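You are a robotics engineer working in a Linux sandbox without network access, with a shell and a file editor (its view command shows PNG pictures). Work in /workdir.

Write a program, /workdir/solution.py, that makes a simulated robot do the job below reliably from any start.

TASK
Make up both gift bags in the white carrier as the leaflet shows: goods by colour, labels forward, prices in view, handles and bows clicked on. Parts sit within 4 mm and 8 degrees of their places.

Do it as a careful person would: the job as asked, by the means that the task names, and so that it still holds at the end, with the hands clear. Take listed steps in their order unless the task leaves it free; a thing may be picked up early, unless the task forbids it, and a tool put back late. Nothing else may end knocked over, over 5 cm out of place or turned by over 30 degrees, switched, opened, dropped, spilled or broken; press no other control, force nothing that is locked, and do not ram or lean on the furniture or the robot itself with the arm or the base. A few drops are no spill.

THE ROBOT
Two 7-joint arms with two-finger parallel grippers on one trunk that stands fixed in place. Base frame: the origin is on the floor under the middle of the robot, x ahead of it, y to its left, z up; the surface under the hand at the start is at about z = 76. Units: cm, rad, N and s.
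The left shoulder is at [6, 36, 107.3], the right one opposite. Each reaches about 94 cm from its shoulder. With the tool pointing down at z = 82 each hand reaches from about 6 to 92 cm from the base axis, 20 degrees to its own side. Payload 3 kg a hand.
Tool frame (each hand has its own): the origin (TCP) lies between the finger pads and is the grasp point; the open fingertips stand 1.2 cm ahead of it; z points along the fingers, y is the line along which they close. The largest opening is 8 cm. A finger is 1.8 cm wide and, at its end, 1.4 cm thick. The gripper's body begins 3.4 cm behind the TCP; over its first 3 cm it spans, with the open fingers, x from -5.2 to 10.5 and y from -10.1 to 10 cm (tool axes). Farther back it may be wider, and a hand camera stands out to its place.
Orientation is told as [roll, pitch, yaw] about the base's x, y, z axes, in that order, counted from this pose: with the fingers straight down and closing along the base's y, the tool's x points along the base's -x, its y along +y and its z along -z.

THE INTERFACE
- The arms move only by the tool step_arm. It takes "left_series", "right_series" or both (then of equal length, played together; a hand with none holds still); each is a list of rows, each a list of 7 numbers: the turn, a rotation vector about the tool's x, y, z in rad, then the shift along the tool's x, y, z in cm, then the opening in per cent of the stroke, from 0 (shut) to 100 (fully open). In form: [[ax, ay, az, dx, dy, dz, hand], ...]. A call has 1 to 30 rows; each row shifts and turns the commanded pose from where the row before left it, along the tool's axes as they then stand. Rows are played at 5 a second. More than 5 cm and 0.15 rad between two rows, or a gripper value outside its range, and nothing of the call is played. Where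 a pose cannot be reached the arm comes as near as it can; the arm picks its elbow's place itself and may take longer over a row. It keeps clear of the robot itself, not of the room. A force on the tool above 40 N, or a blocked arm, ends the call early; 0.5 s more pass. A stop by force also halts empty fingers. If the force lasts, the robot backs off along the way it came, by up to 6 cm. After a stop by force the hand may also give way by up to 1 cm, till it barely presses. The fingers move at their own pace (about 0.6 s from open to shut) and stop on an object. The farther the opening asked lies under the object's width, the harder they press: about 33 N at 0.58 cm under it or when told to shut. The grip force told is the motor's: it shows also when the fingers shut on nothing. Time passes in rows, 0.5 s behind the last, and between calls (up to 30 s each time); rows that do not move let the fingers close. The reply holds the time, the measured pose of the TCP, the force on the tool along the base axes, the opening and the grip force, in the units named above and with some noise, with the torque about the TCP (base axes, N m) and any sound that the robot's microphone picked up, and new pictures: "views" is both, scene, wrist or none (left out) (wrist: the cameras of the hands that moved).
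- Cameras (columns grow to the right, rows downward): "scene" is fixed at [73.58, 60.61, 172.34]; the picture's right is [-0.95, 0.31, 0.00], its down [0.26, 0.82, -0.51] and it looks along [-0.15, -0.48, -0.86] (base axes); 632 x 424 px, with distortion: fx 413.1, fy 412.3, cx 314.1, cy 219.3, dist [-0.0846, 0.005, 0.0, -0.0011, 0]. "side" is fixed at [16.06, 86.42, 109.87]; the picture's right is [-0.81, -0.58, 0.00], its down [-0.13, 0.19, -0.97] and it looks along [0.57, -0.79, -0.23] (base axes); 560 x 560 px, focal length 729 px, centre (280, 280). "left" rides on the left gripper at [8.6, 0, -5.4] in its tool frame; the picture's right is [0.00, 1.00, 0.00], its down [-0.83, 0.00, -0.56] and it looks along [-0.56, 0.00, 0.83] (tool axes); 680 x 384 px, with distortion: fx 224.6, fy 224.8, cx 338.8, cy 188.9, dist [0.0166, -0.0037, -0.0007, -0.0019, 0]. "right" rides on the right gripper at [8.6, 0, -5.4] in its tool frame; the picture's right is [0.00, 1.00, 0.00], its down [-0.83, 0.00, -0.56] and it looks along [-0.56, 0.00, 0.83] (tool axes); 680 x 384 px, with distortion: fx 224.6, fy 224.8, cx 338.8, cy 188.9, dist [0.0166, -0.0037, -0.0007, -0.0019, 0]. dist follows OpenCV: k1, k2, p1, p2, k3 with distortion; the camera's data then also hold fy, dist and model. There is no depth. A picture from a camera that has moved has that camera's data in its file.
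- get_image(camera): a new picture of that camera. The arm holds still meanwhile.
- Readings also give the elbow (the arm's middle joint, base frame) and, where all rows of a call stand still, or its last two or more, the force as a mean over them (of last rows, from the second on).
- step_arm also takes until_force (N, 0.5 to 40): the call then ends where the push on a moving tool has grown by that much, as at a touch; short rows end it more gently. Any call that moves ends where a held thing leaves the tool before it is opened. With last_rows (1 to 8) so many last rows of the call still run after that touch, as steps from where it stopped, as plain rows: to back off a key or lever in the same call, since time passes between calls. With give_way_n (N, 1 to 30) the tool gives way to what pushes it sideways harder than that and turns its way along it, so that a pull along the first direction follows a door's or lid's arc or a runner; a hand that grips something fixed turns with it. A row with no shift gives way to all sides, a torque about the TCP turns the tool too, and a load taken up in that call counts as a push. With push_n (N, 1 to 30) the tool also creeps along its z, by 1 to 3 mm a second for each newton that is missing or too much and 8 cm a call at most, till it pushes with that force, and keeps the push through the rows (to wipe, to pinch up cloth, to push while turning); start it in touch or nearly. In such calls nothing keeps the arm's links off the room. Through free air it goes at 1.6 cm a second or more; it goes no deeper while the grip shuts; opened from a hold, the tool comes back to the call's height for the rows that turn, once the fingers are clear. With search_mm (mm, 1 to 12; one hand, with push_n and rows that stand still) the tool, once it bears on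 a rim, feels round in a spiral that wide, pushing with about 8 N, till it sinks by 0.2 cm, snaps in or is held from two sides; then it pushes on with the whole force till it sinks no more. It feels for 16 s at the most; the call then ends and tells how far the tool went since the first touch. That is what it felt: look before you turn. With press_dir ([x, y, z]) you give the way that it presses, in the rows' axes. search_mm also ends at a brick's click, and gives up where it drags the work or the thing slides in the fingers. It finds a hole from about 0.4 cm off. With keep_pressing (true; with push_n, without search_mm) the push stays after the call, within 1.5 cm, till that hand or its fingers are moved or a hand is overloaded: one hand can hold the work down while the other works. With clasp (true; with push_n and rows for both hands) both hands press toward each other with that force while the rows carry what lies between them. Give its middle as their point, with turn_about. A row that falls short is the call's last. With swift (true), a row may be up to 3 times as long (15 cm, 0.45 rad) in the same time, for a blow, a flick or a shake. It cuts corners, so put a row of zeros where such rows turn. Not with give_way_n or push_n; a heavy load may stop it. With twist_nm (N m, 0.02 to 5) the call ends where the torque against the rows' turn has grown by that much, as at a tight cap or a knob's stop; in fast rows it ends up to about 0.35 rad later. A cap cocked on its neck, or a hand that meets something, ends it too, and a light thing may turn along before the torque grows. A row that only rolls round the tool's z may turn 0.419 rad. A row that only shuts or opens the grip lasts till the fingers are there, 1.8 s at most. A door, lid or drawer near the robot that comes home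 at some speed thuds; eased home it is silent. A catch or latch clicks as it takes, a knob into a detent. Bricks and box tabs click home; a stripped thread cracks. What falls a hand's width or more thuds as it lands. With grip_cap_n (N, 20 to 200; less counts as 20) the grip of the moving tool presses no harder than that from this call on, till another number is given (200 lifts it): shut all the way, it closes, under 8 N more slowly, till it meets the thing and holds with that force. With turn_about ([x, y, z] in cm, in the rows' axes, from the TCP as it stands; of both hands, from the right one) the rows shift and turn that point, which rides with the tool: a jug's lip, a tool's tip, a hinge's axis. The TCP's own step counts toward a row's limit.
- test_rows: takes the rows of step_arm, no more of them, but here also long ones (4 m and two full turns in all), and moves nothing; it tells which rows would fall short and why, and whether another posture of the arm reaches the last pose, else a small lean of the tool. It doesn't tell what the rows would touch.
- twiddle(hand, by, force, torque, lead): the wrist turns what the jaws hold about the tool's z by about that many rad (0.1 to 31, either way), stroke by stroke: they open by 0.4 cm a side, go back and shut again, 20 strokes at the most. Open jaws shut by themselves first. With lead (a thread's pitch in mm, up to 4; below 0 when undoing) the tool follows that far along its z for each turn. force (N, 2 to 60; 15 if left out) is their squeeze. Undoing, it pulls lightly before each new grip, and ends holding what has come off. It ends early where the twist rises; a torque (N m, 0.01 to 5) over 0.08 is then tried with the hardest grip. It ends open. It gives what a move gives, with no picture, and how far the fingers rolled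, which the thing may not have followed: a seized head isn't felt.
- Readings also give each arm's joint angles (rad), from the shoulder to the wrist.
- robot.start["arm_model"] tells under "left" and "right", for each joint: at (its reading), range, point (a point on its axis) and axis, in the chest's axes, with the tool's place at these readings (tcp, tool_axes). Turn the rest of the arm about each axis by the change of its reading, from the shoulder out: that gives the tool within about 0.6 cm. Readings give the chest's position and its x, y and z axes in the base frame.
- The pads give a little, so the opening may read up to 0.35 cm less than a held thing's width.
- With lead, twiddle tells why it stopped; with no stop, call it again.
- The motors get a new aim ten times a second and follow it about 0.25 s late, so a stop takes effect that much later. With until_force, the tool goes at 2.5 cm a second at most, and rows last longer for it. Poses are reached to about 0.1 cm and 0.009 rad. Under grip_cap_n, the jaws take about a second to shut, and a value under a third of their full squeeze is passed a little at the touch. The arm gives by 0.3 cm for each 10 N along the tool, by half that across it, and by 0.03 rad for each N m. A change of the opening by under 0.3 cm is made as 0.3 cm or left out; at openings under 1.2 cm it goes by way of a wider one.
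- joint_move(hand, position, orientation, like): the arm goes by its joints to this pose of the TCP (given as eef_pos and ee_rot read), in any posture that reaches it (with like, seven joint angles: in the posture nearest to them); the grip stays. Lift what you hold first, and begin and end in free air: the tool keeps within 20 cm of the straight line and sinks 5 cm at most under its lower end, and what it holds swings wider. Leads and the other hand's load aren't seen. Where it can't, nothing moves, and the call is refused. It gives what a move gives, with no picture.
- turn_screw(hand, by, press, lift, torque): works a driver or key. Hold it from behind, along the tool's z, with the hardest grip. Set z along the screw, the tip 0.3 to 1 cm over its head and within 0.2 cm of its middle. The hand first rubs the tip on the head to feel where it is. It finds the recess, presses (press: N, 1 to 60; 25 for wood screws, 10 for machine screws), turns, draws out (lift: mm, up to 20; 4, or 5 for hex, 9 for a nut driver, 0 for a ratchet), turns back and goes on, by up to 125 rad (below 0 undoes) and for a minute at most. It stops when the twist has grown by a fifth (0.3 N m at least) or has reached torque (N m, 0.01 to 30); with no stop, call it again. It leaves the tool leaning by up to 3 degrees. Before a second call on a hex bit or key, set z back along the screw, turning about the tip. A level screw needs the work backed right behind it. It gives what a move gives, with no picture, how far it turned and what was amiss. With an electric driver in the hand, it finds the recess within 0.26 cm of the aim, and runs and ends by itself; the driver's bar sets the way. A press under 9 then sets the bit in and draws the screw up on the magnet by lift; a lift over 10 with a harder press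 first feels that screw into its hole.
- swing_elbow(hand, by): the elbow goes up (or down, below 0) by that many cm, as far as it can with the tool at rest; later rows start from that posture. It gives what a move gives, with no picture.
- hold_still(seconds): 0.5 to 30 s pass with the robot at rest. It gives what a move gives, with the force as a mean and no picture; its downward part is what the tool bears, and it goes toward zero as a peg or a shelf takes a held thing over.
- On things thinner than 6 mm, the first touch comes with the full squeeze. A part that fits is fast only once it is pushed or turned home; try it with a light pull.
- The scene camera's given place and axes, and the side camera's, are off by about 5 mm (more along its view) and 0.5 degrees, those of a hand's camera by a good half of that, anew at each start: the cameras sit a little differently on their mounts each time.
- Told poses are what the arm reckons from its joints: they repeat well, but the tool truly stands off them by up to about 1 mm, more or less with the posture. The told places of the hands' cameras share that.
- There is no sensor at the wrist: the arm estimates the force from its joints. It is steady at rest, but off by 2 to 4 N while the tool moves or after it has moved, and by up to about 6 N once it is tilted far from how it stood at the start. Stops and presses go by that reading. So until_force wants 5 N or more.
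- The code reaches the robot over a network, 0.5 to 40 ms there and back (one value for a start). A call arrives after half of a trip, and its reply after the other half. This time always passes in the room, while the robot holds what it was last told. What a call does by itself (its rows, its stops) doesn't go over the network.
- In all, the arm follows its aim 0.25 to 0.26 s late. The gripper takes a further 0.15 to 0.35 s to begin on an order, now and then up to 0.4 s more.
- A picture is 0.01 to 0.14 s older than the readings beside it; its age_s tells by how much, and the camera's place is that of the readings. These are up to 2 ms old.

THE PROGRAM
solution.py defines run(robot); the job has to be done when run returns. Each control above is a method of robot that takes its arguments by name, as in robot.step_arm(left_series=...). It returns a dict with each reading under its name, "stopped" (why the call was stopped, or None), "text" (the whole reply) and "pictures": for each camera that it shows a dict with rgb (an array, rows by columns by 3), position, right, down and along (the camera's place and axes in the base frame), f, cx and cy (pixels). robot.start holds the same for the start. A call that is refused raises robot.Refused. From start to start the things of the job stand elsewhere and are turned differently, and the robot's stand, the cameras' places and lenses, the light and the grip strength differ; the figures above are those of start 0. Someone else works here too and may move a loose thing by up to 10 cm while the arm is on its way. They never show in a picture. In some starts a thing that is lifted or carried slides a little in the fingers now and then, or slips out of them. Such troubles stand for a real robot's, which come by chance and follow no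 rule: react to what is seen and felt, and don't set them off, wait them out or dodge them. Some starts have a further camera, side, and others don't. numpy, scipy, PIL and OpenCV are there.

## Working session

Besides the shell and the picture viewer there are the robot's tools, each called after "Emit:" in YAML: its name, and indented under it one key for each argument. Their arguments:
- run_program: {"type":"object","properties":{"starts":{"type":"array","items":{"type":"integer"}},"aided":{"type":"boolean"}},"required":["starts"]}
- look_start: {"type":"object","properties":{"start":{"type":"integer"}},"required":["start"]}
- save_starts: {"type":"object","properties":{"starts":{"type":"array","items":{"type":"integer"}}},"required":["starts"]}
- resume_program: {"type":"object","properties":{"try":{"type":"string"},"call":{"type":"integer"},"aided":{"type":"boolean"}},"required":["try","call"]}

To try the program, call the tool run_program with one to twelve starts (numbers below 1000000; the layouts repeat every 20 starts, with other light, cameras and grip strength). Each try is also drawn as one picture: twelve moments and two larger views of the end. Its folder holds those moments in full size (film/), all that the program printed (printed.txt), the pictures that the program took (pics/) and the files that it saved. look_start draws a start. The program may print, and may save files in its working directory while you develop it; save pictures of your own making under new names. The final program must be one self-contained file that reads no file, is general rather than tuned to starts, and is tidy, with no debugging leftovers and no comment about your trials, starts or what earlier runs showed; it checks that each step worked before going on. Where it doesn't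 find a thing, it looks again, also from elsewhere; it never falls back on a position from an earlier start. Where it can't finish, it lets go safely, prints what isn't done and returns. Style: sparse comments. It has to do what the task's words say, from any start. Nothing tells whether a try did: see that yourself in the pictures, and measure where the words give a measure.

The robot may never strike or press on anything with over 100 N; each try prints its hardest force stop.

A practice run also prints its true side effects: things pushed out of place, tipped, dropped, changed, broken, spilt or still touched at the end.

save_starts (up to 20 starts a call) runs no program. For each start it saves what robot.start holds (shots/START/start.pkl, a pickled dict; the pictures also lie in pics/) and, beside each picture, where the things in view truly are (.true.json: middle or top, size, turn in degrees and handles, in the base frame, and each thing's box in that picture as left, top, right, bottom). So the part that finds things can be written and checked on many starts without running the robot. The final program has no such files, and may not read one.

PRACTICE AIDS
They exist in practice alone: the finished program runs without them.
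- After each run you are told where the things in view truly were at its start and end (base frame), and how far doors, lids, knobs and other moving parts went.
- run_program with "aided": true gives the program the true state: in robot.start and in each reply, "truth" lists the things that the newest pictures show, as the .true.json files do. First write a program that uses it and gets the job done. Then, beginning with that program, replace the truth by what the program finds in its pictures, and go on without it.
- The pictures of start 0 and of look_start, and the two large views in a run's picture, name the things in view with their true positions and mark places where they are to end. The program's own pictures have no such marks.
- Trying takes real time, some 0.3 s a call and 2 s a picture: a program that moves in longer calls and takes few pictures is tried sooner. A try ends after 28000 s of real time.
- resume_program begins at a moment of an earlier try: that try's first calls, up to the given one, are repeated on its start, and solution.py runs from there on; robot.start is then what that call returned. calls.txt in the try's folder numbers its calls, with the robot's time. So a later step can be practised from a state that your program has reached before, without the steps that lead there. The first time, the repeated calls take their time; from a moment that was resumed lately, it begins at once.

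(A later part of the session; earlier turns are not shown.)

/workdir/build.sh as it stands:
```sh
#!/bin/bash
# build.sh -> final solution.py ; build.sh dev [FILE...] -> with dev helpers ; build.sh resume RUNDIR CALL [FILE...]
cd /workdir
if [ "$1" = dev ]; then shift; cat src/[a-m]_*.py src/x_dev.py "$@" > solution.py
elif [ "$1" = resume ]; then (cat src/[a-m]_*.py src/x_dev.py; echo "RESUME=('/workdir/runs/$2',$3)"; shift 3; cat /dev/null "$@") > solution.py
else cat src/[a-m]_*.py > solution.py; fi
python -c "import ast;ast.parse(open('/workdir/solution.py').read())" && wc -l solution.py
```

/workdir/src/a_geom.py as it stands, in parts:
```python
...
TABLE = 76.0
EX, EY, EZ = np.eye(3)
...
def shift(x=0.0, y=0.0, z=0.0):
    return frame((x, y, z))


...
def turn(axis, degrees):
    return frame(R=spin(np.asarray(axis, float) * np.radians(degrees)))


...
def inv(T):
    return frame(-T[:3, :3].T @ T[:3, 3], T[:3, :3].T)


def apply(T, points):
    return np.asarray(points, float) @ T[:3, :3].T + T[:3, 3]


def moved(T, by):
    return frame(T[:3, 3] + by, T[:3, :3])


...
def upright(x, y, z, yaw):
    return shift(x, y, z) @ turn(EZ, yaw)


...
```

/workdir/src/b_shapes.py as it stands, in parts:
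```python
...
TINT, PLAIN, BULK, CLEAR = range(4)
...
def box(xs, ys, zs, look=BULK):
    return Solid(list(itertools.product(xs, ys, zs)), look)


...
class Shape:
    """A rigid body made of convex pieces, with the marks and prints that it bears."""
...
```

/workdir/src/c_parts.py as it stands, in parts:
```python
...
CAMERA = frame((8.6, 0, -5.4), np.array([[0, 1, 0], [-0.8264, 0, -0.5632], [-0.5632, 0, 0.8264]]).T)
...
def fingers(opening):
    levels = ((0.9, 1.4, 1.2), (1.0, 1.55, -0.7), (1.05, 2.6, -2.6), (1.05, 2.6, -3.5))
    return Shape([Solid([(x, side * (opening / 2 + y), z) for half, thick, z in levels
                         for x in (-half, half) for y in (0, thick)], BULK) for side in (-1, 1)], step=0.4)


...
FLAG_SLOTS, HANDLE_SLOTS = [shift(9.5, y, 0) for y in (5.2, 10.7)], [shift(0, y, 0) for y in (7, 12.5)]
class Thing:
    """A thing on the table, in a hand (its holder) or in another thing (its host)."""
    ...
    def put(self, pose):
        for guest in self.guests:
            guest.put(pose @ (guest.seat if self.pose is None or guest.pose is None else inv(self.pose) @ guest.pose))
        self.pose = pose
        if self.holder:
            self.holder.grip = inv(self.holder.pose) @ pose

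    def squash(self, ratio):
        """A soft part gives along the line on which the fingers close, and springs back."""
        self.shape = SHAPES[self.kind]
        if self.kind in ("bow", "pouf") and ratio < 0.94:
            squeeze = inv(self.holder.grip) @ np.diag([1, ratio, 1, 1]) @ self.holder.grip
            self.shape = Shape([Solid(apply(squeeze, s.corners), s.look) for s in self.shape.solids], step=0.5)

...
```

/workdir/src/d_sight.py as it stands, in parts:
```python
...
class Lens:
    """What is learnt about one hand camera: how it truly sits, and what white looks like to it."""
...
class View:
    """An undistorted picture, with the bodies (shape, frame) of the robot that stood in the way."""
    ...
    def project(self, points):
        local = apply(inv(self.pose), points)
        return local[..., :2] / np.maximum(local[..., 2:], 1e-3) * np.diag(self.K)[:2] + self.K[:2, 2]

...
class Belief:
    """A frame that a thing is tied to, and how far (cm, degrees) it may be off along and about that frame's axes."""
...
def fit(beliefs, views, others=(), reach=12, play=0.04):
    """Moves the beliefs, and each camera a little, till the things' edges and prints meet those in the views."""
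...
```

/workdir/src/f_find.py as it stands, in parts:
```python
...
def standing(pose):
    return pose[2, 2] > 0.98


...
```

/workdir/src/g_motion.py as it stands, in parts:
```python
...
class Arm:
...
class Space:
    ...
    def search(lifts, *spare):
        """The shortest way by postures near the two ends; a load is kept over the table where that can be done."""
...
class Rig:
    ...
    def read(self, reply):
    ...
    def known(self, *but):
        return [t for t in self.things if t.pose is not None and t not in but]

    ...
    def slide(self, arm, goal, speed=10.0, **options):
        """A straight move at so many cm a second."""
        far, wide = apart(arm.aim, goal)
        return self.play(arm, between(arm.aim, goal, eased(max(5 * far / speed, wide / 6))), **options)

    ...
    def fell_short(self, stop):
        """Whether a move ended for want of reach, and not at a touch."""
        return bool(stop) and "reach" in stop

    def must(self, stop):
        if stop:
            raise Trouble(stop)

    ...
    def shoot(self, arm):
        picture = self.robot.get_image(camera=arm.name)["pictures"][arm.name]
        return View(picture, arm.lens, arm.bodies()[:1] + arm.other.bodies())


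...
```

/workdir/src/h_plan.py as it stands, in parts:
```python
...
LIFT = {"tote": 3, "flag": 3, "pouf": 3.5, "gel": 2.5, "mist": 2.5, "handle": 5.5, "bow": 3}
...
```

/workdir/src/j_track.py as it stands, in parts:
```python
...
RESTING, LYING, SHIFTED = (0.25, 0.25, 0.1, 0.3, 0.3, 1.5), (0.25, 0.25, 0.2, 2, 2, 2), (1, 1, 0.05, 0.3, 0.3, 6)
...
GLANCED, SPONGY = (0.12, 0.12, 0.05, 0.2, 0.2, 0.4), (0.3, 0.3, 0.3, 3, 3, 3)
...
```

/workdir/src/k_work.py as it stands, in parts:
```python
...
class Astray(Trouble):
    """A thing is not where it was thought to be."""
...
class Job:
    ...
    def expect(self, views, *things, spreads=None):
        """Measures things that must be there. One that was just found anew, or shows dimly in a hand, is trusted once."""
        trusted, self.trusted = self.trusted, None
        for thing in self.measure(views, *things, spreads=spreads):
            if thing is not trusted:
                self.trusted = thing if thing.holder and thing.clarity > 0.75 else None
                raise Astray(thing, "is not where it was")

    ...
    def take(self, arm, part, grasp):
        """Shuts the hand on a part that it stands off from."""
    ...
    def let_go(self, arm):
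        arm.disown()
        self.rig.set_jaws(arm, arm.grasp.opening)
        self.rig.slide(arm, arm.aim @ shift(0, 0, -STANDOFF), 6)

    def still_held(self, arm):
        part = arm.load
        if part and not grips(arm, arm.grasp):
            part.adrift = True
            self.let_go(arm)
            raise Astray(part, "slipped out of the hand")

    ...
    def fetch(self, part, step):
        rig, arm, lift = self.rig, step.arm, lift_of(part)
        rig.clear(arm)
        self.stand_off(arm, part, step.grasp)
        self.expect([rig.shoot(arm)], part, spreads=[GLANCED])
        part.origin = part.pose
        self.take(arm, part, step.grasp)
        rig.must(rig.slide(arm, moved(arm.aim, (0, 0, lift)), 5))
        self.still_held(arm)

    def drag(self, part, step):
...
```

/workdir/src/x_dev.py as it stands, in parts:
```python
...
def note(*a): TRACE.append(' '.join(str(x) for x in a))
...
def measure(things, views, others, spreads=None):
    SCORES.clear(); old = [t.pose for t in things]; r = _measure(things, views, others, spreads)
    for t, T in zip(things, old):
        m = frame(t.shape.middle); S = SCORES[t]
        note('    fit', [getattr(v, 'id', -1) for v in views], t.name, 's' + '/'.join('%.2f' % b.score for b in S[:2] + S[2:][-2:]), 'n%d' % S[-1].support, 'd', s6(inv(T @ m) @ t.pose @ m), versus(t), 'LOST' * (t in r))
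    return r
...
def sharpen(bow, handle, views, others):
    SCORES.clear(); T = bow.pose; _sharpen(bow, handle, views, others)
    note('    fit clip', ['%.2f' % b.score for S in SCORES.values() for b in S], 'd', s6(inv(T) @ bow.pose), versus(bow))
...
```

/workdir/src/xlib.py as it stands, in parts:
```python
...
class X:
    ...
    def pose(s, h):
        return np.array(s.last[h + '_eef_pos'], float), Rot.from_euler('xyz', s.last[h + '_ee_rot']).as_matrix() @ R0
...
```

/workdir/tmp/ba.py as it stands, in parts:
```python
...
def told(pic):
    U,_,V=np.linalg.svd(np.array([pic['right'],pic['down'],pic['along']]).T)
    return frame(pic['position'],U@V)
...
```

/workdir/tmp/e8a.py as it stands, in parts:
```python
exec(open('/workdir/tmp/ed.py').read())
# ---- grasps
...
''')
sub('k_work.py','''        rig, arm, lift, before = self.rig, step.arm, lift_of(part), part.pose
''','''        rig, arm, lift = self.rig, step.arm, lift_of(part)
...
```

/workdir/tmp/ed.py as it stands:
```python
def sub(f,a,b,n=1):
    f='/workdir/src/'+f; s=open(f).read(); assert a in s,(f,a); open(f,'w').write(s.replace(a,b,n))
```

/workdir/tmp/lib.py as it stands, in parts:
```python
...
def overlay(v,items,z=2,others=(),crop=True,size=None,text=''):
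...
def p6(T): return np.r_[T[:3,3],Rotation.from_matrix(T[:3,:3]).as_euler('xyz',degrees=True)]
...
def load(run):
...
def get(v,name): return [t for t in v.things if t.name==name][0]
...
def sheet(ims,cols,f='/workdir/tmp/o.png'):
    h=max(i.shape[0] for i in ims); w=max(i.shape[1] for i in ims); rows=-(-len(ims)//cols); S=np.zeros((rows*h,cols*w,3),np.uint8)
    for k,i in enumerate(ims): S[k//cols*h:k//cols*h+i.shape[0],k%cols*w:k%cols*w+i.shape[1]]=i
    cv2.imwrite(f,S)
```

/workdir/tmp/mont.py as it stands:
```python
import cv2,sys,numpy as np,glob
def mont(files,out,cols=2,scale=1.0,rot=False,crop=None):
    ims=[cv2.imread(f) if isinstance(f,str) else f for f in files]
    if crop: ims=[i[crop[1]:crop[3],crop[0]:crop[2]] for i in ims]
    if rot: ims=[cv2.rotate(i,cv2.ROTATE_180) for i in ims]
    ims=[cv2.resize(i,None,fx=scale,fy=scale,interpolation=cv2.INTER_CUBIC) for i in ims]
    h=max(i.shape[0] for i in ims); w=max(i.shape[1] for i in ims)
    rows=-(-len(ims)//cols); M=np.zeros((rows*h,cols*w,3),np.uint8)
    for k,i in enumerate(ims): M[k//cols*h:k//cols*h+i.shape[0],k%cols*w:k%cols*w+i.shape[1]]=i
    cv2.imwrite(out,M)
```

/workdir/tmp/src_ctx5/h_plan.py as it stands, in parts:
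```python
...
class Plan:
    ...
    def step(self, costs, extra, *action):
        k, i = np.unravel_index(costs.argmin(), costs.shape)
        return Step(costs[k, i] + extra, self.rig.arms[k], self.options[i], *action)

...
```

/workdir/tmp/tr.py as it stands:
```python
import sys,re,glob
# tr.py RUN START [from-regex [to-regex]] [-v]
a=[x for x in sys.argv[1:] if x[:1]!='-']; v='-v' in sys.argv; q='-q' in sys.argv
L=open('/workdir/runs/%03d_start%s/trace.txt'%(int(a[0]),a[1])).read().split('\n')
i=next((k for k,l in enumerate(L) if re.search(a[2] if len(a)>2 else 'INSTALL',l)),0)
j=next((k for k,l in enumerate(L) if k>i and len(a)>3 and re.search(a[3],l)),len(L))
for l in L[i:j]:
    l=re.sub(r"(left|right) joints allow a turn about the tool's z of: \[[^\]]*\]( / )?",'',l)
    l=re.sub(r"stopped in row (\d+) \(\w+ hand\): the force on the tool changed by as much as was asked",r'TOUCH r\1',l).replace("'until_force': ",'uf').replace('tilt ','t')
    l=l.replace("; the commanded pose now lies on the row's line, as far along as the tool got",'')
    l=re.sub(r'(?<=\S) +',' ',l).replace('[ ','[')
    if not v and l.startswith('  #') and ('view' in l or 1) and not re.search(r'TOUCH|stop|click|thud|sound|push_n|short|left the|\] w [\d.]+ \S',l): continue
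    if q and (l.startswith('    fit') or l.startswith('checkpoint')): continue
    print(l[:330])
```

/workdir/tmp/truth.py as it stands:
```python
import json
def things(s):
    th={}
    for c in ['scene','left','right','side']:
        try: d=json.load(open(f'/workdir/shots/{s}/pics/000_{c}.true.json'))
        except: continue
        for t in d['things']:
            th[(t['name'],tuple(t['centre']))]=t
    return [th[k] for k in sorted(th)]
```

```bash
cd /workdir && sed -n 8,24p src/f_find.py; cat > tmp/heave.py <<'E'
import json
exec(open('tmp/lib.py').read())
def scores(board,view,others):
    hinge=shift(0,board.shape.low[1],0); out=[]
    for a in (0,3,6,10):
        b=Belief(board,board.pose@hinge,(0.25,0.25,0.1,0.3,0.3,1.5) if a==0 else (.5,.5,0.3,1.2,1.2,2),board.pose@hinge@turn(EX,a)@inv(hinge)); fit([b],[view],others,12)
        out.append('%.2f/%d@%.1f'%(b.score,b.support,apply(b.pose,(0,10,0))[2]-TABLE))
    return ' '.join(out)
if sys.argv[1]=='pos':
    board=Thing('board',None,upright(90.3,-28.5,76,-90)@inv(HANDLE_SLOTS[1])); ims=[]
    for run in ('043_start222','044_start222'):
        for f in sorted(glob.glob(f'runs/{run}/pics/*.png'))[::1 if '043' in run else 4]:
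            j=json.load(open(f[:-3]+'json')); j['rgb']=cv2.imread(f)[...,::-1].copy(); L=Lens(); L.white=np.float32((200,172,150))
            v=View(j,L,[]); v.screens=[(fingers(.5),v.told@inv(CAMERA))]
            print(f[-30:],scores(board,v,[])); ims.append(overlay(v,[(board.shape,board.pose)],z=1,crop=False))
    sheet([ims[1],ims[3]],2)
else:
    for run in sorted(glob.glob('runs/02[125]_*')):
        for v in load(run):
            if v.tag.endswith('handle fetch') and standing(get(v,v.tag[:-6]).pose) and any(t.kind=='board' for t in v.things):
                b=get(v,'board'); print(run[5:],v.tag[0],scores(b,v,[t for t in v.things if t is not b]),flush=True)
E
python tmp/heave.py pos; timeout 500 python tmp/heave.py neg > tmp/heave.txt; wc -l tmp/heave.txt; sort -k3 tmp/heave.txt | head -14
```

```text
def on_plane(view, image, origin, across, down, size):
    """The picture laid out on a grid of points, with zero for those that the camera can't see."""
    H = view.K @ inv(view.pose)[:3] @ np.array([(*across, 0), (*down, 0), (*origin, 1)]).T
    laid = cv2.warpPerspective(image, H, size, flags=cv2.INTER_LINEAR | cv2.WARP_INVERSE_MAP)
    if H[2, 2] + min(0, H[2, 0] * size[0]) + min(0, H[2, 1] * size[1]) < 0:
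        laid[H[2, 0] * np.arange(size[0]) + H[2, 1] * np.arange(size[1])[:, None] + H[2, 2] < 0] = 0
    return laid


def best_views(thing, pose, views, count=8):
    """The views that show most of a thing."""
    points = apply(pose, thing.shape.corners[::max(1, len(thing.shape.corners) // 12)])
    worth = np.array([v.shows(points).mean() / apart(v.pose, frame(points.mean(0)))[0] for v in views])
    return [views[i] for i in np.argsort(-worth)[:count] if worth[i] > 0]

43_start222/pics/421_right.png 0.84/198@-0.5 0.74/219@0.6 0.62/169@1.8 0.29/71@4.2
43_start222/pics/423_right.png 0.64/163@-0.2 0.85/296@0.7 0.55/179@2.9 0.49/150@3.2
43_start222/pics/425_right.png 0.63/158@-0.2 0.72/250@0.9 0.90/328@2.0 0.39/116@4.0
43_start222/pics/427_right.png 0.51/166@0.2 0.48/158@1.0 0.48/151@2.1 0.58/214@3.2
43_start222/pics/429_right.png 0.43/141@0.2 0.43/139@0.6 0.43/134@2.1 0.42/130@3.0
44_start222/pics/422_right.png 0.83/198@-0.5 0.70/205@1.1 0.61/166@1.8 0.27/66@4.2
44_start222/pics/430_right.png 0.86/217@-0.5 0.74/239@0.7 0.60/180@2.0 0.28/73@4.1
44_start222/pics/438_right.png 0.87/220@-0.5 0.66/219@1.3 0.63/203@2.1 0.41/117@3.2
69 tmp/heave.txt
021_start131 p 0.84/192@-0.1 0.84/190@-0.0 0.46/114@1.8 0.35/84@2.5
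021_start126 o 0.85/207@-0.1 0.85/206@-0.1 0.56/135@1.5 0.46/122@3.9
025_start169 o 0.85/324@0.0 0.85/324@0.1 0.64/293@2.6 0.60/271@4.7
025_start169 p 0.86/198@-0.1 0.86/198@-0.0 0.61/162@1.0 0.55/146@2.2
022_start151 p 0.86/238@-0.1 0.86/235@-0.0 0.54/155@2.3 0.50/149@3.3
021_start129 p 0.87/217@-0.1 0.89/221@-0.1 0.60/168@1.7 0.57/147@2.3
021_start124 p 0.87/238@-0.1 0.87/240@-0.1 0.59/174@1.1 0.55/173@3.0
025_start168 p 0.87/316@-0.1 0.86/313@-0.1 0.61/211@1.3 0.47/161@2.8
025_start162 p 0.87/328@-0.3 0.88/329@-0.3 0.52/198@1.2 0.46/154@2.5
021_start121 o 0.87/342@0.1 0.87/343@0.2 0.67/322@2.7 0.61/292@4.7
025_start160 o 0.87/348@-0.1 0.87/346@-0.0 0.63/296@2.6 0.62/287@4.6
025_start168 o 0.88/265@-0.1 0.59/192@1.4 0.54/161@1.4 0.50/149@3.6
025_start160 p 0.88/273@-0.1 0.88/272@-0.0 0.60/187@0.9 0.58/203@3.2
022_start132 o 0.88/274@-0.1 0.89/272@-0.1 0.55/156@1.3 0.44/116@4.4
```

View /workdir/tmp/o.png

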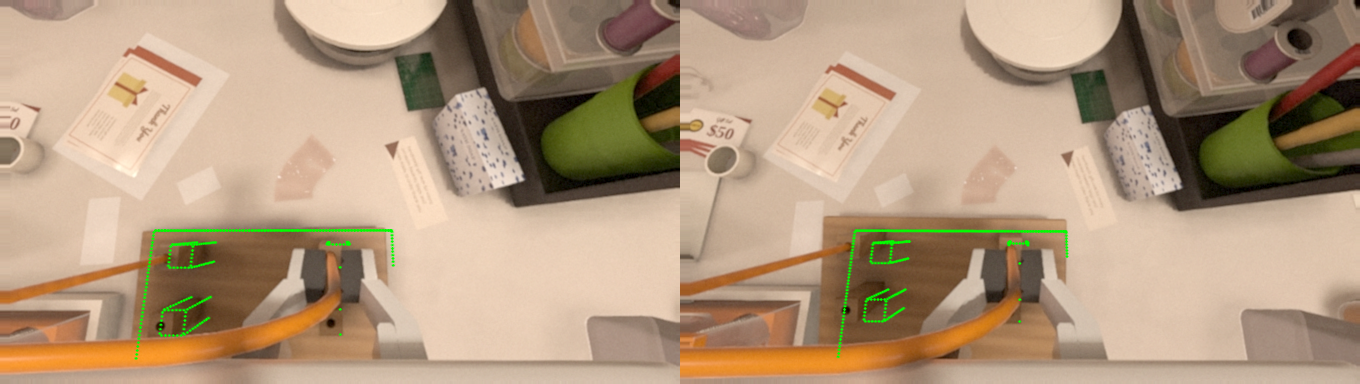

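```bash
cd /workdir && python - <<'E'
exec(open('tmp/ed.py').read())
sub('k_work.py','''        self.expect([rig.shoot(arm)], part, spreads=[GLANCED])
        part.origin = part.pose
        self.take(arm, part, step.grasp)
        rig.must(rig.slide(arm, moved(arm.aim, (0, 0, lift)), 5))
        self.still_held(arm)
''','''        view, board = rig.shoot(arm), next((t for t in rig.known() if t.kind == "board"), None)
        self.expect([view], part, spreads=[GLANCED])
        part.origin, socketed = part.pose, part.kind == "handle" and standing(part.pose) and not part.host
        self.take(arm, part, step.grasp)
        if board and socketed:
            self.draw_out(arm, board, view)
        else:
            rig.must(rig.slide(arm, moved(arm.aim, (0, 0, lift)), 5))
            self.still_held(arm)

    def draw_out(self, arm, board, before):
        """Lifts a handle well clear of its board. Should it jam and take the board along, both are set down again."""
        rig, handle, start = self.rig, arm.load, arm.aim
        flat = lambda view: refined(board, board.pose, [view], rig.known(board), RESTING, 12).score
        least = flat(before) - 0.15
        for extra in (0, 2.5):
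            stop = rig.slide(arm, moved(start, (0, 0, LIFT["handle"] + extra)), 5)
            rig.must(not rig.fell_short(stop) and stop)
            self.still_held(arm)
            if flat(rig.shoot(arm)) < least:
                rig.slide(arm, start, 2.5, until_force=12)
                self.let_go(arm)
                handle.put(handle.origin)
                raise Astray(handle, "jammed in its board")
''')
E
cat >> src/x_dev.py <<'E'
_refined = refined
def refined(thing, pose, views, *a):
    r = _refined(thing, pose, views, *a)
    if thing.kind == 'board' and len(views) == 1: note('   board s%.2f n%d' % (r.score, r.support))
    return r
E
./build.sh dev
```

```text
2552 solution.py
```

Emit:
run_program:
  starts: [222,225,238,259]
  aided: true

```text
start 222: the program ran to its end; ended at 1173 s after 553 calls; force stops 0; side effects: none; picture: runs/045_start222/film.png
truly, at the start (base frame, cm): white bag carrier middle [79.0, 4.0, 77.2], turned -90.0 degrees; purple gift tote middle [80.7, 44.6, 81.5], turned -87.0 degrees; violet shower gel middle [68.2, -35.2, 85.3], turned -2.0 degrees; violet body mist middle [75.0, -29.4, 86.5], turned -90.0 degrees; purple rose pouf middle [65.3, 20.6, 80.6], turned -160.0 degrees; price flag middle [79.9, 28.9, 81.5], turned -87.0 degrees; orange gift tote middle [66.9, 43.8, 81.5], turned -87.0 degrees; citrus shower gel middle [75.0, -37.9, 85.3], turned -90.0 degrees; citrus body mist middle [80.5, -22.1, 86.5], turned -8.0 degrees; orange rose pouf middle [72.9, 29.2, 81.4], turned -87.0 degrees; price flag middle [85.4, 29.2, 81.5], turned -87.0 degrees; purple tote handle middle [84.8, -28.5, 85.0], turned -90.0 degrees; purple clip bow middle [63.4, -16.6, 78.1], turned 36.0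 degrees; orange tote handle middle [90.3, -28.5, 85.0], turned -90.0 degrees; orange clip bow middle [72.5, -17.7, 78.8], turned -128.0 degrees; water glass middle [65.0, -58.3, 81.3], turned -90.0 degrees
truly, at the end (base frame, cm): white bag carrier middle [79.0, 4.0, 77.2], turned -90.0 degrees; purple gift tote middle [79.1, 12.8, 81.7], turned -90.0 degrees; violet shower gel middle [81.7, 15.4, 85.9], turned -91.0 degrees; violet body mist middle [81.7, 9.2, 87.1], turned -90.0 degrees; purple rose pouf middle [76.5, 14.8, 86.1], turned -90.0 degrees; price flag middle [74.5, -9.1, 86.2], turned -91.0 degrees; orange gift tote middle [79.1, -4.7, 81.7], turned -90.0 degrees; citrus shower gel middle [81.8, -1.9, 85.9], turned -90.0 degrees; citrus body mist middle [81.6, -8.4, 87.1], turned -90.0 degrees; orange rose pouf middle [76.4, -2.8, 86.1], turned -90.0 degrees; price flag middle [74.5, 8.4, 86.2], turned -90.0 degrees; purple tote handle middle [79.1, 12.8, 91.8], turned -90.0 degrees; purple clip bow middle [79.1, 12.8, 102.2], turned -90.0 degrees; orange tote handle middle [79.1, -4.7, 91.8], turned -90.0 degrees; orange clip bow middle [79.1, -4.7, 102.2], turned -92.0 degrees; water glass middle [65.0, -58.3, 81.3], turned -90.0 degrees
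Both bags are made up.
real 1374s calls 553

start 225: the program ran to its end; ended at 1145 s after 530 calls; force stops 0; side effects: none; picture: runs/045_start225/film.png
truly, at the start (base frame, cm): white bag carrier middle [69.0, -6.0, 77.2], turned -90.0 degrees; purple gift tote middle [71.3, 36.2, 81.5], turned -89.0 degrees; violet shower gel middle [57.8, -47.6, 85.3], turned -91.0 degrees; violet body mist middle [67.6, -36.7, 86.5], turned 89.0 degrees; purple rose pouf middle [55.3, 20.9, 81.4], turned -89.0 degrees; price flag middle [69.9, 20.5, 81.5], turned -89.0 degrees; orange gift tote middle [57.5, 35.9, 81.5], turned -89.0 degrees; citrus shower gel middle [66.0, -47.8, 85.3], turned -91.0 degrees; citrus body mist middle [55.7, -38.6, 86.5], turned -87.0 degrees; orange rose pouf middle [62.9, 21.1, 81.4], turned -89.0 degrees; price flag middle [75.4, 20.6, 81.5], turned -89.0 degrees; purple tote handle middle [76.0, -38.5, 85.0], turned -91.0 degrees; purple clip bow middle [53.8, -26.6, 78.0], turned -117.0 degrees; orange tote handle middle [81.5, -38.6, 85.0], turned -91.0 degrees; orange clip bow middle [67.5, -24.1, 79.2], turned 173.0 degrees; bag board middle [64.5, 29.9, 77.5], turned -89.0 degrees
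truly, at the end (base frame, cm): white bag carrier middle [69.0, -6.0, 77.2], turned -90.0 degrees; purple gift tote middle [69.0, 2.7, 81.7], turned -90.0 degrees; violet shower gel middle [71.5, 5.2, 85.9], turned -91.0 degrees; violet body mist middle [71.6, -0.9, 87.1], turned -87.0 degrees; purple rose pouf middle [66.4, 4.6, 86.1], turned -90.0 degrees; price flag middle [64.9, -19.1, 86.2], turned -90.0 degrees; orange gift tote middle [69.1, -14.7, 81.7], turned -90.0 degrees; citrus shower gel middle [71.8, -12.0, 85.9], turned -89.0 degrees; citrus body mist middle [71.7, -18.3, 87.1], turned -88.0 degrees; orange rose pouf middle [66.8, -12.7, 86.1], turned -88.0 degrees; price flag middle [64.7, -1.7, 86.2], turned -89.0 degrees; purple tote handle middle [69.0, 2.7, 91.8], turned -90.0 degrees; purple clip bow middle [69.0, 2.7, 102.2], turned -91.0 degrees; orange tote handle middle [69.1, -14.7, 91.8], turned -90.0 degrees; orange clip bow middle [69.1, -14.7, 102.2], turned -88.0 degrees; 25 dollar hang tag middle [53.8, 53.7, 76.0], turned 177.0 degrees
Both bags are made up.
real 1353s calls 530

start 238: the program ran to its end; ended at 1577 s after 729 calls; force stops 0; side effects: none; picture: runs/045_start238/film.png
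truly, at the start (base frame, cm): white bag carrier middle [73.9, -11.0, 77.2], turned -90.0 degrees; purple gift tote middle [77.4, 27.7, 81.5], turned -90.0 degrees; violet shower gel middle [62.6, -53.0, 85.3], turned -93.0 degrees; violet body mist middle [75.9, -44.8, 86.5], turned 146.0 degrees; purple rose pouf middle [63.7, 22.7, 81.4], turned -175.0 degrees; price flag middle [75.7, 12.0, 81.5], turned -90.0 degrees; orange gift tote middle [63.5, 34.7, 81.5], turned -90.0 degrees; citrus shower gel middle [74.0, -53.2, 85.3], turned 131.0 degrees; citrus body mist middle [63.0, -44.5, 86.5], turned -93.0 degrees; orange rose pouf middle [61.5, 5.1, 80.6], turned 78.0 degrees; price flag middle [81.2, 12.0, 81.5], turned -90.0 degrees; purple tote handle middle [81.1, -44.4, 85.0], turned -93.0 degrees; purple clip bow middle [59.3, -34.4, 78.0], turned 71.0 degrees; orange tote handle middle [86.6, -44.7, 85.0], turned -93.0 degrees; orange clip bow middle [71.6, -35.8, 80.9], turned -93.0 degrees; water glass middle [60.0, -73.3, 81.3], turned -90.0 degrees
truly, at the end (base frame, cm): white bag carrier middle [73.9, -11.0, 77.2], turned -90.0 degrees; purple gift tote middle [73.8, -2.1, 81.7], turned -90.0 degrees; violet shower gel middle [76.5, 0.6, 85.9], turned -88.0 degrees; violet body mist middle [76.3, -5.9, 87.1], turned -91.0 degrees; purple rose pouf middle [71.2, -0.2, 86.1], turned -91.0 degrees; price flag middle [69.2, -24.1, 86.2], turned -90.0 degrees; orange gift tote middle [73.8, -19.7, 81.7], turned -90.0 degrees; citrus shower gel middle [76.5, -17.0, 85.9], turned -90.0 degrees; citrus body mist middle [76.3, -23.3, 87.1], turned -89.0 degrees; orange rose pouf middle [71.2, -17.9, 86.1], turned -91.0 degrees; price flag middle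 [69.4, -6.6, 86.2], turned -92.0 degrees; purple tote handle middle [73.8, -2.1, 91.8], turned -90.0 degrees; purple clip bow middle [73.8, -2.1, 102.2], turned -90.0 degrees; orange tote handle middle [86.8, -44.5, 85.0], turned -92.0 degrees; orange clip bow middle [71.7, -35.9, 80.9], turned -93.0 degrees; 25 dollar hang tag middle [58.8, 48.7, 76.0], turned 177.0 degrees
the orange handle jammed in its board
the orange handle jammed in its board
the orange handle jammed in its board
the orange handle jammed in its board
the orange handle jammed in its board
the orange handle jammed in its board
the orange handle jammed in its board
the orange handle jammed in its board
the orange handle jammed in its board
the orange handle jammed in its board
the orange handle jammed in its board
the orange handle jammed in its board
the orange handle jammed in its board
the orange handle jammed in its board
the orange handle jammed in its board
Not done: orange handle onto orange tote, orange bow onto orange handle
real 1627s calls 729

start 259: the program ran to its end; ended at 2345 s after 993 calls; force stops 0; side effects: none; picture: runs/045_start259/film.png
truly, at the start (base frame, cm): white bag carrier middle [69.0, 9.0, 77.2], turned -90.0 degrees; purple gift tote middle [72.4, 47.7, 81.5], turned -90.0 degrees; violet shower gel middle [56.8, -32.9, 85.3], turned -90.0 degrees; violet body mist middle [80.7, 0.7, 78.3], turned 3.0 degrees; purple rose pouf middle [56.1, 32.7, 81.4], turned -90.0 degrees; price flag middle [70.7, 32.0, 81.5], turned -90.0 degrees; orange gift tote middle [57.3, 49.1, 81.5], turned 70.0 degrees; citrus shower gel middle [67.1, -33.2, 85.3], turned -10.0 degrees; citrus body mist middle [66.8, -25.6, 86.5], turned -123.0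 degrees; orange rose pouf middle [63.7, 32.7, 81.4], turned -90.0 degrees; price flag middle [76.2, 32.0, 81.5], turned -90.0 degrees; purple tote handle middle [74.8, -23.5, 85.0], turned -90.0 degrees; purple clip bow middle [57.7, -10.5, 78.2], turned 172.0 degrees; orange tote handle middle [80.3, -23.5, 85.0], turned -90.0 degrees; orange clip bow middle [65.0, -15.3, 80.9], turned -90.0 degrees; bottle board middle [67.8, -23.5, 78.4], turned -90.0 degrees
truly, at the end (base frame, cm): white bag carrier middle [69.0, 9.0, 77.2], turned -90.0 degrees; purple gift tote middle [69.0, 17.8, 81.7], turned -91.0 degrees; violet shower gel middle [71.6, 20.4, 85.9], turned -88.0 degrees; violet body mist middle [71.6, 14.0, 87.1], turned -92.0 degrees; purple rose pouf middle [66.4, 19.7, 86.1], turned -91.0 degrees; price flag middle [64.3, -4.1, 86.2], turned -90.0 degrees; orange gift tote middle [68.9, 0.3, 81.7], turned -90.0 degrees; citrus shower gel middle [71.4, 2.9, 85.9], turned -92.0 degrees; citrus body mist middle [71.4, -3.4, 87.1], turned -88.0 degrees; orange rose pouf middle [66.3, 2.2, 86.1], turned -91.0 degrees; price flag middle [64.5, 13.4, 86.2], turned -89.0 degrees; purple tote handle middle [69.0, 17.8, 91.8], turned -91.0 degrees; purple clip bow middle [77.7, 15.7, 88.4], turned -15.0 degrees; orange tote handle middle [68.9, 0.3, 91.8], turned -90.0 degrees; orange clip bow middle [68.9, 0.3, 102.2], turned -91.0 degrees; empty gift bag back handle middle [66.5, -59.8, 100.7], turned -88.0 degrees
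the purple bow did not go in
the purple bow did not go in
the purple bow did not go in
the purple bow did not go in
the purple bow did not go in
the purple bow cannot be handled as it is
the purple bow cannot be handled as it is
the purple bow cannot be handled as it is
the purple bow cannot be handled as it is
the purple bow cannot be handled as it is
the purple bow cannot be handled as it is
the purple bow cannot be handled as it is
the purple bow cannot be handled as it is
the purple bow cannot be handled as it is
the purple bow cannot be handled as it is
Not done: purple bow onto purple handle
real 2450s calls 993
```

```bash
cd /workdir && cp tmp/solution_041.py solution.py; for s in 222 225 238 259; do echo $s $(grep "board s" runs/045_start$s/trace.txt | head -14 | awk '{print $2,$3}'); done; python tmp/tr.py 45 238 "ORANGE HANDLE INSTALL" "seek" -v | cut -c1-200; python tmp/tr.py 45 259 "PURPLE BOW INSTALL" "ORANGE BOW INSTALL" | cut -c1-200 | head -90
```

```text
222 s0.88 n315 s0.91 n287 s0.89 n250 s0.87 n253 s0.93 n184 s0.94 n195
225 s0.83 n339 s0.87 n332 s0.82 n316 s0.87 n373 s0.89 n352 s0.87 n346
238 s0.93 n333 s0.91 n272 s0.91 n247 s0.97 n224 s0.00 n0 s0.97 n221 s0.00 n0 s0.97 n221 s0.00 n0 s0.96 n222 s0.00 n0 s0.97 n219 s0.00 n0 s0.97 n227
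259 s0.86 n191 s0.86 n151 s0.85 n142 s0.85 n313 s0.89 n298 s0.88 n274
ORANGE HANDLE INSTALL
checkpoint 347
 orange handle fetch right pass c9.6 w0.5 [7.10 0.00 10.00|180.0 45.0 -90.0]
  #348 760.5 l 14 [40.06 44.1 112.05] F [-0.4 0.5 0.1] w 7.99 
  #349 765.1 r 20 [82.12 -51.38 90.92] F [3.6 -1.4 1.5] w 2.39 
  #350 view 88 r
    fit [88] orange handle s0.85 n172 d [0.08 0.00 -0.03|0.1 -0.0 0.1] err [-0.17 -0.01 -0.17] yaw 0.4 t0.6/0 
  #351 766.4 r 3 [82.95 -51.63 89.81] F [4.1 -0.7 2.8] w 2.39 
  #352 768.4 r 7 {uf7} [85.1 -51.71 87.79] F [2.1 -0.9 2.1] w 2.39 
  #353 770.3 r 7 {uf6} [86.15 -51.83 86.71] F [2.6 -0.6 0.4] w 2.39 
  #354 771.8 r 2 [86.16 -51.83 86.72] F [2.2 -1.1 0.7] w 0.57 
   board s0.97 n224
  #355 773.8 r 7 [86.14 -51.83 92.1 ] F [2.1 -0.2 0.9] w 0.57 
  #356 view 89 r
   board s0.00 n0
  #357 777.0 r 13 {uf12} [86.18 -51.92 86.74] F [1.2 -0.6 2.9] w 0.57 
  #358 778.3 r 2 [86.18 -51.91 86.62] F [1.8 0. 2.1] w 2.38 
  #359 780.0 r 6 [81.99 -51.7 90.9 ] F [3.1 -0.7 -0.2] w 2.38 
   !! fetch Astray the orange handle jammed in its board
PURPLE BOW INSTALL
checkpoint 406
 purple bow inspect
    find purple bow True s0.49 [57.16 -13.76 79.58|110.3 5.9 172.9] err [-0.02 -0.12 0.17] yaw 0.9 t110.2/108
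 purple bow fetch left pass c8.3 w1.8 [0.00 1.00 0.12|0.0 -88.2 90.0]
    fit [112] purple bow s0.55 n78 d [-0.17 -0.07 0.05|-0.1 0.2 -0.0] err [0.17 -0.12 0.11] yaw 1.1 t110.2/108 
 purple bow hand_over left pass c5.2 w1.8 [-0.03 1.14 -0.01|5.5 -88.0 84.5]
    fit [113, 114, 115] purple bow s0.42/0.43/0.43/0.42 n151 d [-0.02 0.05 0.06|-2.5 0.3 -5.4] err [-0. -0.01 -0.01] yaw -0.0 t89.8/89 
    fit [116, 117] purple bow s0.40 n96 d [0.00 -0.07 -0.08|0.1 0.1 -0.0] err [0.06 0.02 -0.07] yaw -0.1 t89.9/89 
 purple bow seat
    fit [118, 119, 120, 121] purple bow s0.48/0.47/0.41/0.48 n204 d [-0.05 0.02 0.17|-3.1 -0.1 -3.6] err [-0.22 -0.26 0.16] yaw -2.5 t3.9/4 
    fit [118, 119, 120, 121] purple handle s0.72/0.72/0.72 n448 d [0.07 0.03 -0.01|0.4 -0.2 0.2] err [0.21 -0.14 -0.02] yaw 0.1 t0.7/0 
    fit clip ['1.27', '1.29', '1.27', '0.73', '1.13'] d [-0.06 0.03 -0.08|0.2 -0.3 1.3] err [-0.21 -0.17 0.08] yaw -1.2 t3.7/4
  #459 1012.4 r 7 {uf6} [69.08 16.72 105.13] F [0.4 -1.4 0.2] w 3.16 TOUCH r5
   height 1.32
  #465 1020.4 r 10 {uf6} [69.33 16.76 103.65] F [0.7 -1.3 0.8] w 3.16 TOUCH r8
   height -0.16
  #466 1022.5 r 11 {uf13} [69.38 16.72 103.57] F [-0.2 -1.7 1.2] w 3.16 TOUCH r8
  #467 1025.4 r 15 {uf21} [69.36 16.74 103.57] F [0.8 -0.9 0.9] w 3.16 TOUCH r12
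  #468 1029.0 r 20 {uf31} [69.38 16.72 103.55] F [1.8 -0.5 1.5] w 3.16 TOUCH r15
   !! seat Trouble the purple bow did not go in
 purple bow seat
    fit [122, 123, 124, 125] purple bow s0.46/0.42/0.40/0.46 n226 d [-0.14 0.16 0.01|-3.0 1.0 3.0] err [-0.03 -0.02 0.13] yaw 2.3 t3.3/7 
    fit [122, 123, 124, 125] purple handle s0.72/0.72/0.72 n449 d [-0.09 -0.16 -0.02|-0.3 -0.0 0.0] err [0.11 0.04 -0.04] yaw 0.1 t0.3/0 
    fit clip ['1.16', '1.12', '1.13', '0.66', '1.09'] d [0.09 0.06 -0.04|0.4 -0.2 2.1] err [0.01 -0.1 0.09] yaw 4.3 t2.9/7
  #487 1068.7 r 7 {uf6} [68.52 16.77 105.11] F [0.2 -0.4 1.6] w 3.16 TOUCH r6
   height 1.30
  #491 1073.6 r 8 {uf6} [68.71 16.83 105.11] F [0.3 -1.1 0.9] w 3.16 TOUCH r7
   height 1.29
  #495 1078.4 r 7 {uf6} [68.34 16.85 105.08] F [0.6 -0.8 0.3] w 3.16 TOUCH r6
   height 1.26
  #499 1083.1 r 7 {uf6} [68.61 16.81 105.1 ] F [-0.2 -0.5 -0.3] w 3.16 TOUCH r5
   height 1.28
  #503 1088.1 r 7 {uf6} [68.48 16.89 105.1 ] F [0.5 -0.5 0.5] w 3.16 TOUCH r6
   height 1.28
  #507 1092.9 r 7 {uf6} [68.7 16.81 105.12] F [0.5 -0.8 -0.4] w 3.16 TOUCH r6
   height 1.30
  #511 1097.6 r 7 {uf6} [68.35 16.82 105.11] F [-0.1 -0.3 0.9] w 3.16 TOUCH r5
   height 1.29
  #515 1102.4 r 7 {uf6} [68.51 16.8 105.11] F [1.1 0.1 -0.2] w 3.16 TOUCH r6
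   height 1.29
   !! seat Trouble the purple bow did not go in
 purple bow seat
    fit [126, 127, 128, 129] purple bow s0.46/0.43/0.43/0.46 n201 d [-0.09 0.13 -0.02|-0.9 0.9 0.4] err [0.09 -0.04 0.03] yaw 4.5 t1.4/10 
    fit [126, 127, 128, 129] purple handle s0.77/0.77/0.77 n486 d [-0.02 0.13 -0.07|0.1 -0.0 0.1] err [0.19 0.06 -0.11] yaw 0.3 t0.1/0 
    fit clip ['1.11', '1.15', '1.14', '0.75', '1.07'] d [0.09 0.06 -0.01|0.6 -0.2 2.4] err [0.12 -0.11 0.02] yaw 6.9 t0.8/10
  #531 1136.0 r 7 {uf6} [68.43 16.84 105.13] F [0.6 -0.2 -0.2] w 3.16 TOUCH r5
   height 1.34
  #535 1140.7 r 7 {uf6} [68.64 16.83 105.13] F [0. -0.8 0. ] w 3.16 TOUCH r5
   height 1.34
  #540 1146.5 r 7 {uf6} [68.32 16.88 105.11] F [0.7 -1.3 0.2] w 3.16 TOUCH r5
   height 1.33
  #544 1151.2 r 7 {uf6} [68.61 16.81 105.11] F [-0.2 -0.2 0.2] w 3.16 TOUCH r5
   height 1.33
  #549 1157.2 r 7 {uf6} [68.39 16.89 105.1 ] F [0.3 -1.5 0. ] w 3.16 TOUCH r5
   height 1.32
  #553 1162.0 r 7 {uf6} [68.63 16.89 105.11] F [0.7 -1.7 0. ] w 3.16 TOUCH r6
   height 1.33
  #557 1167.0 r 7 {uf6} [68.31 16.83 105.13] F [0.6 -0.6 -0.7] w 3.16 TOUCH r6
   height 1.34
  #562 1172.8 r 7 {uf6} [68.47 16.88 105.12] F [0.7 -0.6 0.5] w 3.16 TOUCH r5
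   height 1.33
   !! seat Trouble the purple bow did not go in
 purple bow seat
    fit [130, 131, 132, 133] purple bow s0.43/0.39/0.40/0.43 n205 d [-0.12 0.01 -0.01|-0.7 -0.0 0.5] err [0.14 -0.01 0.01] yaw 7.0 t0.7/11 
    fit [130, 131, 132, 133] purple handle s0.72/0.73/0.72 n465 d [0.01 0.01 -0.02|-0.0 0.1 -0.0] err [0.21 -0.05 -0.13] yaw 0.2 t0.1/0 
    fit clip ['1.14', '1.16', '1.25', '0.97', '1.10'] d [-0.08 0.63 0.00|0.1 -0.2 2.1] err [0.76 0.1 0.01] yaw 9.1 t0.6/11
  #578 1206.7 r 7 {uf6} [67.81 16.71 105.09] F [-0.2 -0.3 0.1] w 3.16 TOUCH r6
   height 1.34
  #582 1211.5 r 7 {uf6} [67.99 16.64 105.13] F [-0.2 0.1 -0.7] w 3.16 TOUCH r6
   height 1.37
  #586 1216.6 r 7 {uf6} [67.64 16.62 104.76] F [0.9 0.2 -0.6] w 3.16 TOUCH r7
   height 1.01
  #590 1221.6 r 7 {uf6} [67.72 16.59 104.63] F [0. -1.1 0.4] w 3.16 TOUCH r7
   height 0.87
  #594 1226.4 r 7 {uf6} [67.64 16.73 104.74] F [0.1 -0.4 1.1] w 3.16 TOUCH r7
   height 0.98
  #600 1233.5 r 11 {uf6} [67.86 16.64 104.62] F [-1.5 -0.8 0.7] w 3.16 TOUCH r5
   height 0.85
  #604 1238.3 r 7 {uf6} [67.64 16.55 104.79] F [2.5 -0.2 0.3] w 3.16 TOUCH r7
   height 1.02
  #608 1243.4 r 7 {uf6} [67.77 16.6 104.63] F [0.6 0.1 0.1] w 3.16 TOUCH r7
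   height 0.87
  #609 1245.5 r 11 {uf13} [67.77 16.56 104.62] F [0.7 -1.3 -0.3] w 3.16 TOUCH r8
  #610 1248.3 r 15 {uf21} [67.73 16.58 104.55] F [1.6 -2.4 1.1] w 3.16 TOUCH r11
  #611 1252.3 r 20 {uf31} [67.59 16.73 104.28] F [-0.8 -1.1 2.4] w 3.16 TOUCH r17
   !! seat Trouble the purple bow did not go in
 purple bow seat
    fit [134, 135, 136, 137] purple bow s0.42/0.44/0.43/0.42 n173 d [0.23 -0.20 0.01|6.8 -4.0 -0.8] err [0.53 -0.08 -0.07] yaw 8.1 t7.7/15 
    fit [134, 135, 136, 137] purple handle s0.69/0.65/0.69 n436 d [0.05 0.27 0.01|1.1 0.3 -0.7] err [0.37 -0.08 -0.12] yaw 0.5 t1.1/0 
```

```bash
cd /workdir && cat > tmp/bowseq.py <<'E'
import glob,re,collections
C=collections.Counter(); first=[]
for f in sorted(glob.glob('runs/0[1-4]*/trace.txt')):
    if int(f[5:8])<19: continue
    L=open(f).read().split('\n'); i=0
    for i,l in enumerate(L):
        if re.match(r' (purple|orange) bow seat',l):
            seq=[]; e=[]
            for m in L[i+1:]:
                if re.match(r' (purple|orange) bow (verify|seat)|   !!',m): break
                if m.startswith('   height'): seq.append(m.split()[1])
                if 'heard' in m: seq.append('*')
                k=re.search(r"until_force': (13|21|31)",m)
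                if k: seq.append('P'+k[1])
                k=re.search(r'fit (clip|.* handle).*err \[\s*(\S+)',m)
                if k: e.append(float(k[2]))
            ok='verify' in m; n=sum(s[0] not in '*P' for s in seq)
            if not seq: continue
            C[ok,n]+=1
            if ok and n==1: first.append((float([s for s in seq if s[0] not in '*P'][0]),seq[0]=='*',e[1]-e[0] if len(e)>1 else 0))
            else: print(f[5:-10],l.split()[0][0],'ok' if ok else 'NO','%.2f'%(e[1]-e[0]) if len(e)>1 else '','|',' '.join(seq))
print(sorted(C.items()))
import numpy as np
F=np.array(first); print(np.percentile(F[F[:,1]==0,0],[0,5,25,50,75,95,100]),F[:,1].sum(),F[:,2].mean(),F[:,2].std())
E
python tmp/bowseq.py; cat tmp/vw.py
```

```text
019_start82 o ok -0.31 | 1.21 1.23 0.17 * P13
019_start87 o ok -0.25 | 0.84 1.19 0.83 * 0.10
019_start88 o NO 0.03 | 1.25 0.86 0.85 0.98 0.23 P13 P21 P31
019_start88 o ok -0.05 | 0.80 1.23 0.75 1.15 * 0.08
019_start91 p ok -0.07 | 0.88 0.96 1.26 1.00 * 0.04
019_start92 o ok -0.18 | 0.82 0.52 0.32 * P13
019_start94 p ok -0.14 | 0.89 0.87 0.87 0.99 0.19 * P13
019_start96 o ok -0.03 | 1.17 1.19 0.40 P13 * P21
020_start100 o NO  | *
020_start100 o ok 0.07 | 1.16 0.72 1.17 * -0.06
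020_start101 p ok 0.37 | 0.86 0.21 * P13
020_start102 p ok -0.23 | 0.78 1.22 0.76 1.20 0.31 * P13
020_start102 o ok 0.23 | 0.73 0.72 0.73 1.08 * -0.09
020_start106 p NO 0.42 | 1.29 1.25 1.26 1.27 1.26 1.25 1.29 1.26
020_start106 p NO 0.30 | 1.27 1.28 1.26 1.28 1.25 1.26 1.27 1.28
020_start106 p ok 0.18 | 1.36 0.36 * P13
020_start110 p ok -0.09 | 0.90 0.25 * P13
020_start110 o ok -0.16 | 0.85 1.24 0.83 1.22 0.16 * P13
020_start113 o NO  | *
020_start115 o ok -0.11 | 0.84 0.84 1.30 0.95 0.87 0.34 * P13
021_start121 p ok -0.17 | 0.85 0.87 1.27 0.98 0.22 * P13
021_start122 p ok 0.09 | 0.51 1.14 0.47 0.14 * P13
021_start122 o ok 0.11 | 3.40 3.82 2.17 2.62 1.13 * -0.07
021_start123 p ok -0.11 | 0.86 0.85 1.30 1.00 * 0.09
021_start123 o ok 0.03 | 0.85 0.87 1.21 0.99 * 0.00
021_start124 p ok -0.01 | 0.71 1.07 0.74 0.81 0.06 * P13
021_start127 o ok 0.07 | 1.27 1.30 1.00 1.11 0.86 1.27 0.82 0.81 P13 P21 * P31
021_start128 p ok -0.26 | 1.15 1.20 0.71 0.93 * 0.01
021_start128 o NO 0.49 | 0.71 0.70 0.73 0.53 0.75 0.45 P13 P21 P31
021_start129 p ok -0.24 | 1.14 1.19 0.78 0.91 * -0.00
021_start130 o ok 0.02 | 0.91 0.89 1.24 1.25 * 0.03
022_start132 o ok 0.07 | 1.19 0.35 * P13
022_start133 p ok 0.13 | 0.78 0.77 0.80 0.25 * P13
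022_start135 p ok -0.12 | 0.87 1.26 0.20 * P13
022_start136 o ok -0.11 | 1.18 1.21 0.21 * P13
022_start137 p NO -0.28 | 0.74 0.64 1.28 0.87 0.61 0.54 0.88 0.51 P13 P21 P31
022_start137 p ok -0.20 | 0.75 0.64 1.38 1.00 0.76 0.46 * 0.17
022_start154 o ok 0.01 | 0.72 0.73 1.14 0.87 * -0.04
025_start162 p ok -0.35 | 1.21 1.22 * 0.07
025_start164 p ok -0.14 | 0.90 1.26 0.89 1.04 0.30 * P13
025_start167 o NO 0.26 | 1.38 1.35 1.37 1.36 1.36 1.38 1.36 1.39
025_start167 o NO 0.23 | 1.40 1.38 1.38 1.34 1.39 1.39 1.39 1.37
025_start169 p ok -0.13 | 1.27 0.82 0.82 0.98 0.26 * P13
025_start171 p ok -0.05 | 0.81 0.81 1.26 0.92 0.23 * P13
028_start176 p ok -0.03 | 0.94 0.93 1.31 * 0.15
028_start176 o ok 0.05 | 0.81 0.80 0.91 0.94 * 0.01
040_start201 p NO -0.14 | 1.34 -0.07 P13 P21 P31
040_start201 p NO -0.19 | 1.30 -0.17 P13 P21 P31
040_start201 p NO -0.26 | 1.32 -0.16 P13 P21 P31
040_start201 p NO -0.19 | 1.34 -0.12 P13 P21 P31
040_start201 p NO -0.18 | 1.31 -0.13 P13 P21 P31
040_start209 p ok -0.15 | 0.87 1.16 0.25 * P13
040_start215 p NO -0.32 | 0.71 0.68 1.25 1.24 0.49 0.31 P13 P21 P31
040_start219 p ok -0.22 | 0.79 0.86 0.35 * P13
045_start225 o ok -0.12 | 0.84 1.24 0.83 0.21 * P13
045_start259 p NO -0.42 | 1.32 -0.16 P13 P21 P31
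045_start259 p NO -0.10 | 1.30 1.29 1.26 1.28 1.28 1.30 1.29 1.29
045_start259 p NO -0.07 | 1.34 1.34 1.33 1.33 1.32 1.33 1.34 1.33
045_start259 p NO 0.55 | 1.34 1.37 1.01 0.87 0.98 0.85 1.02 0.87 P13 P21 P31
045_start259 p NO 0.20 | 1.32 1.30 1.30 1.32 1.32 1.31 1.28 1.31
045_start259 o ok -0.04 | 0.89 0.89 1.23 * 0.05
[((False, 0), 2), ((False, 2), 6), ((False, 5), 1), ((False, 6), 2), ((False, 8), 9), ((True, 1), 82), ((True, 2), 4), ((True, 3), 8), ((True, 4), 7), ((True, 5), 18), ((True, 6), 2), ((True, 7), 1), ((True, 8), 1)]
[0.06   0.08   0.14   0.2    0.23   0.3955 0.45  ] 38.0 -0.07463414634146341 0.09675459429378118
exec(open('/workdir/tmp/lib.py').read())
# vw.py RUN START 'name' size cols ids...   (name '-' = whole pictures)
V=load('/workdir/runs/%03d_start%s'%(int(sys.argv[1]),sys.argv[2])); name=sys.argv[3]; ims=[]
for k in map(int,sys.argv[6:]):
    if name=='-': ims.append(cv2.resize(upr(V[k]),None,fx=float(sys.argv[4]),fy=float(sys.argv[4]),interpolation=cv2.INTER_AREA)); continue
    nxt=name.endswith('+'); t=get(V[min(len(V)-1,int(name.split('@')[1]))] if '@' in name else V[k],name.split('@')[0])
    ims.append(overlay(V[k],[(t.shape,t.pose)],3,size=int(sys.argv[4]),text=str(k)))
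sheet(ims,int(sys.argv[5]))
```

```bash
cd /workdir && cat > tmp/b259.py <<'E'
exec(open('tmp/lib.py').read())
V=load('runs/045_start259'); ims=[]
for a in (118,126):
    W=V[a:a+4]; s=W[-1].log; things=W[-1].things; bow=get(W[-1],'purple bow'); handle=get(W[-1],'purple handle')
    arm=Arm(W[0].hand); arm.pose=s['poses'][arm.name]; bow.holder=arm; arm.load=bow; bow.put(bow.pose); bow.squash(s['widths'][arm.name]/3.8)
    others=[t for t in things if t not in(bow,handle)]
    measure([bow,handle],W,others); sharpen(bow,handle,W,others); print(p6(inv(bow.pose)@arm.pose),[v.pose[:3,3]-bow.pose[:3,3] for v in W])
    clip=Shape(bow.shape.solids[:3]+[box((-2.5,2.5),(-2.5,2.5),(-3.5,3),BULK)][:0])
    for v in W:
        im=overlay(v,[(clip,bow.pose),(handle.shape,handle.pose)],z=4,crop=False); c=v.project(bow.pose[None,:3,3])[0]*4
        if v.pose[2,1]>-0.05: c=v.size*4-c
        ims.append(cv2.getRectSubPix(im,(340,400),(float(c[0]),float(c[1]))))
sheet(ims,4)
E
python tmp/b259.py
```

```text
[   1.05   -0.24    5.07 -171.6   -59.12  175.88] [array([-0.42, -1.46, 14.96]), array([-0.14, 16.75,  2.96]), array([-0.14, 16.76,  2.96]), array([-16.65,  -4.98,   3.24])]
[   1.15   -1.13    5.05  168.65  -59.83 -169.47] [array([-2.04, -1.08, 14.95]), array([-0.34, 17.11,  2.99]), array([-0.34, 17.11,  2.99]), array([-16.72,  -4.66,   3.23])]
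```

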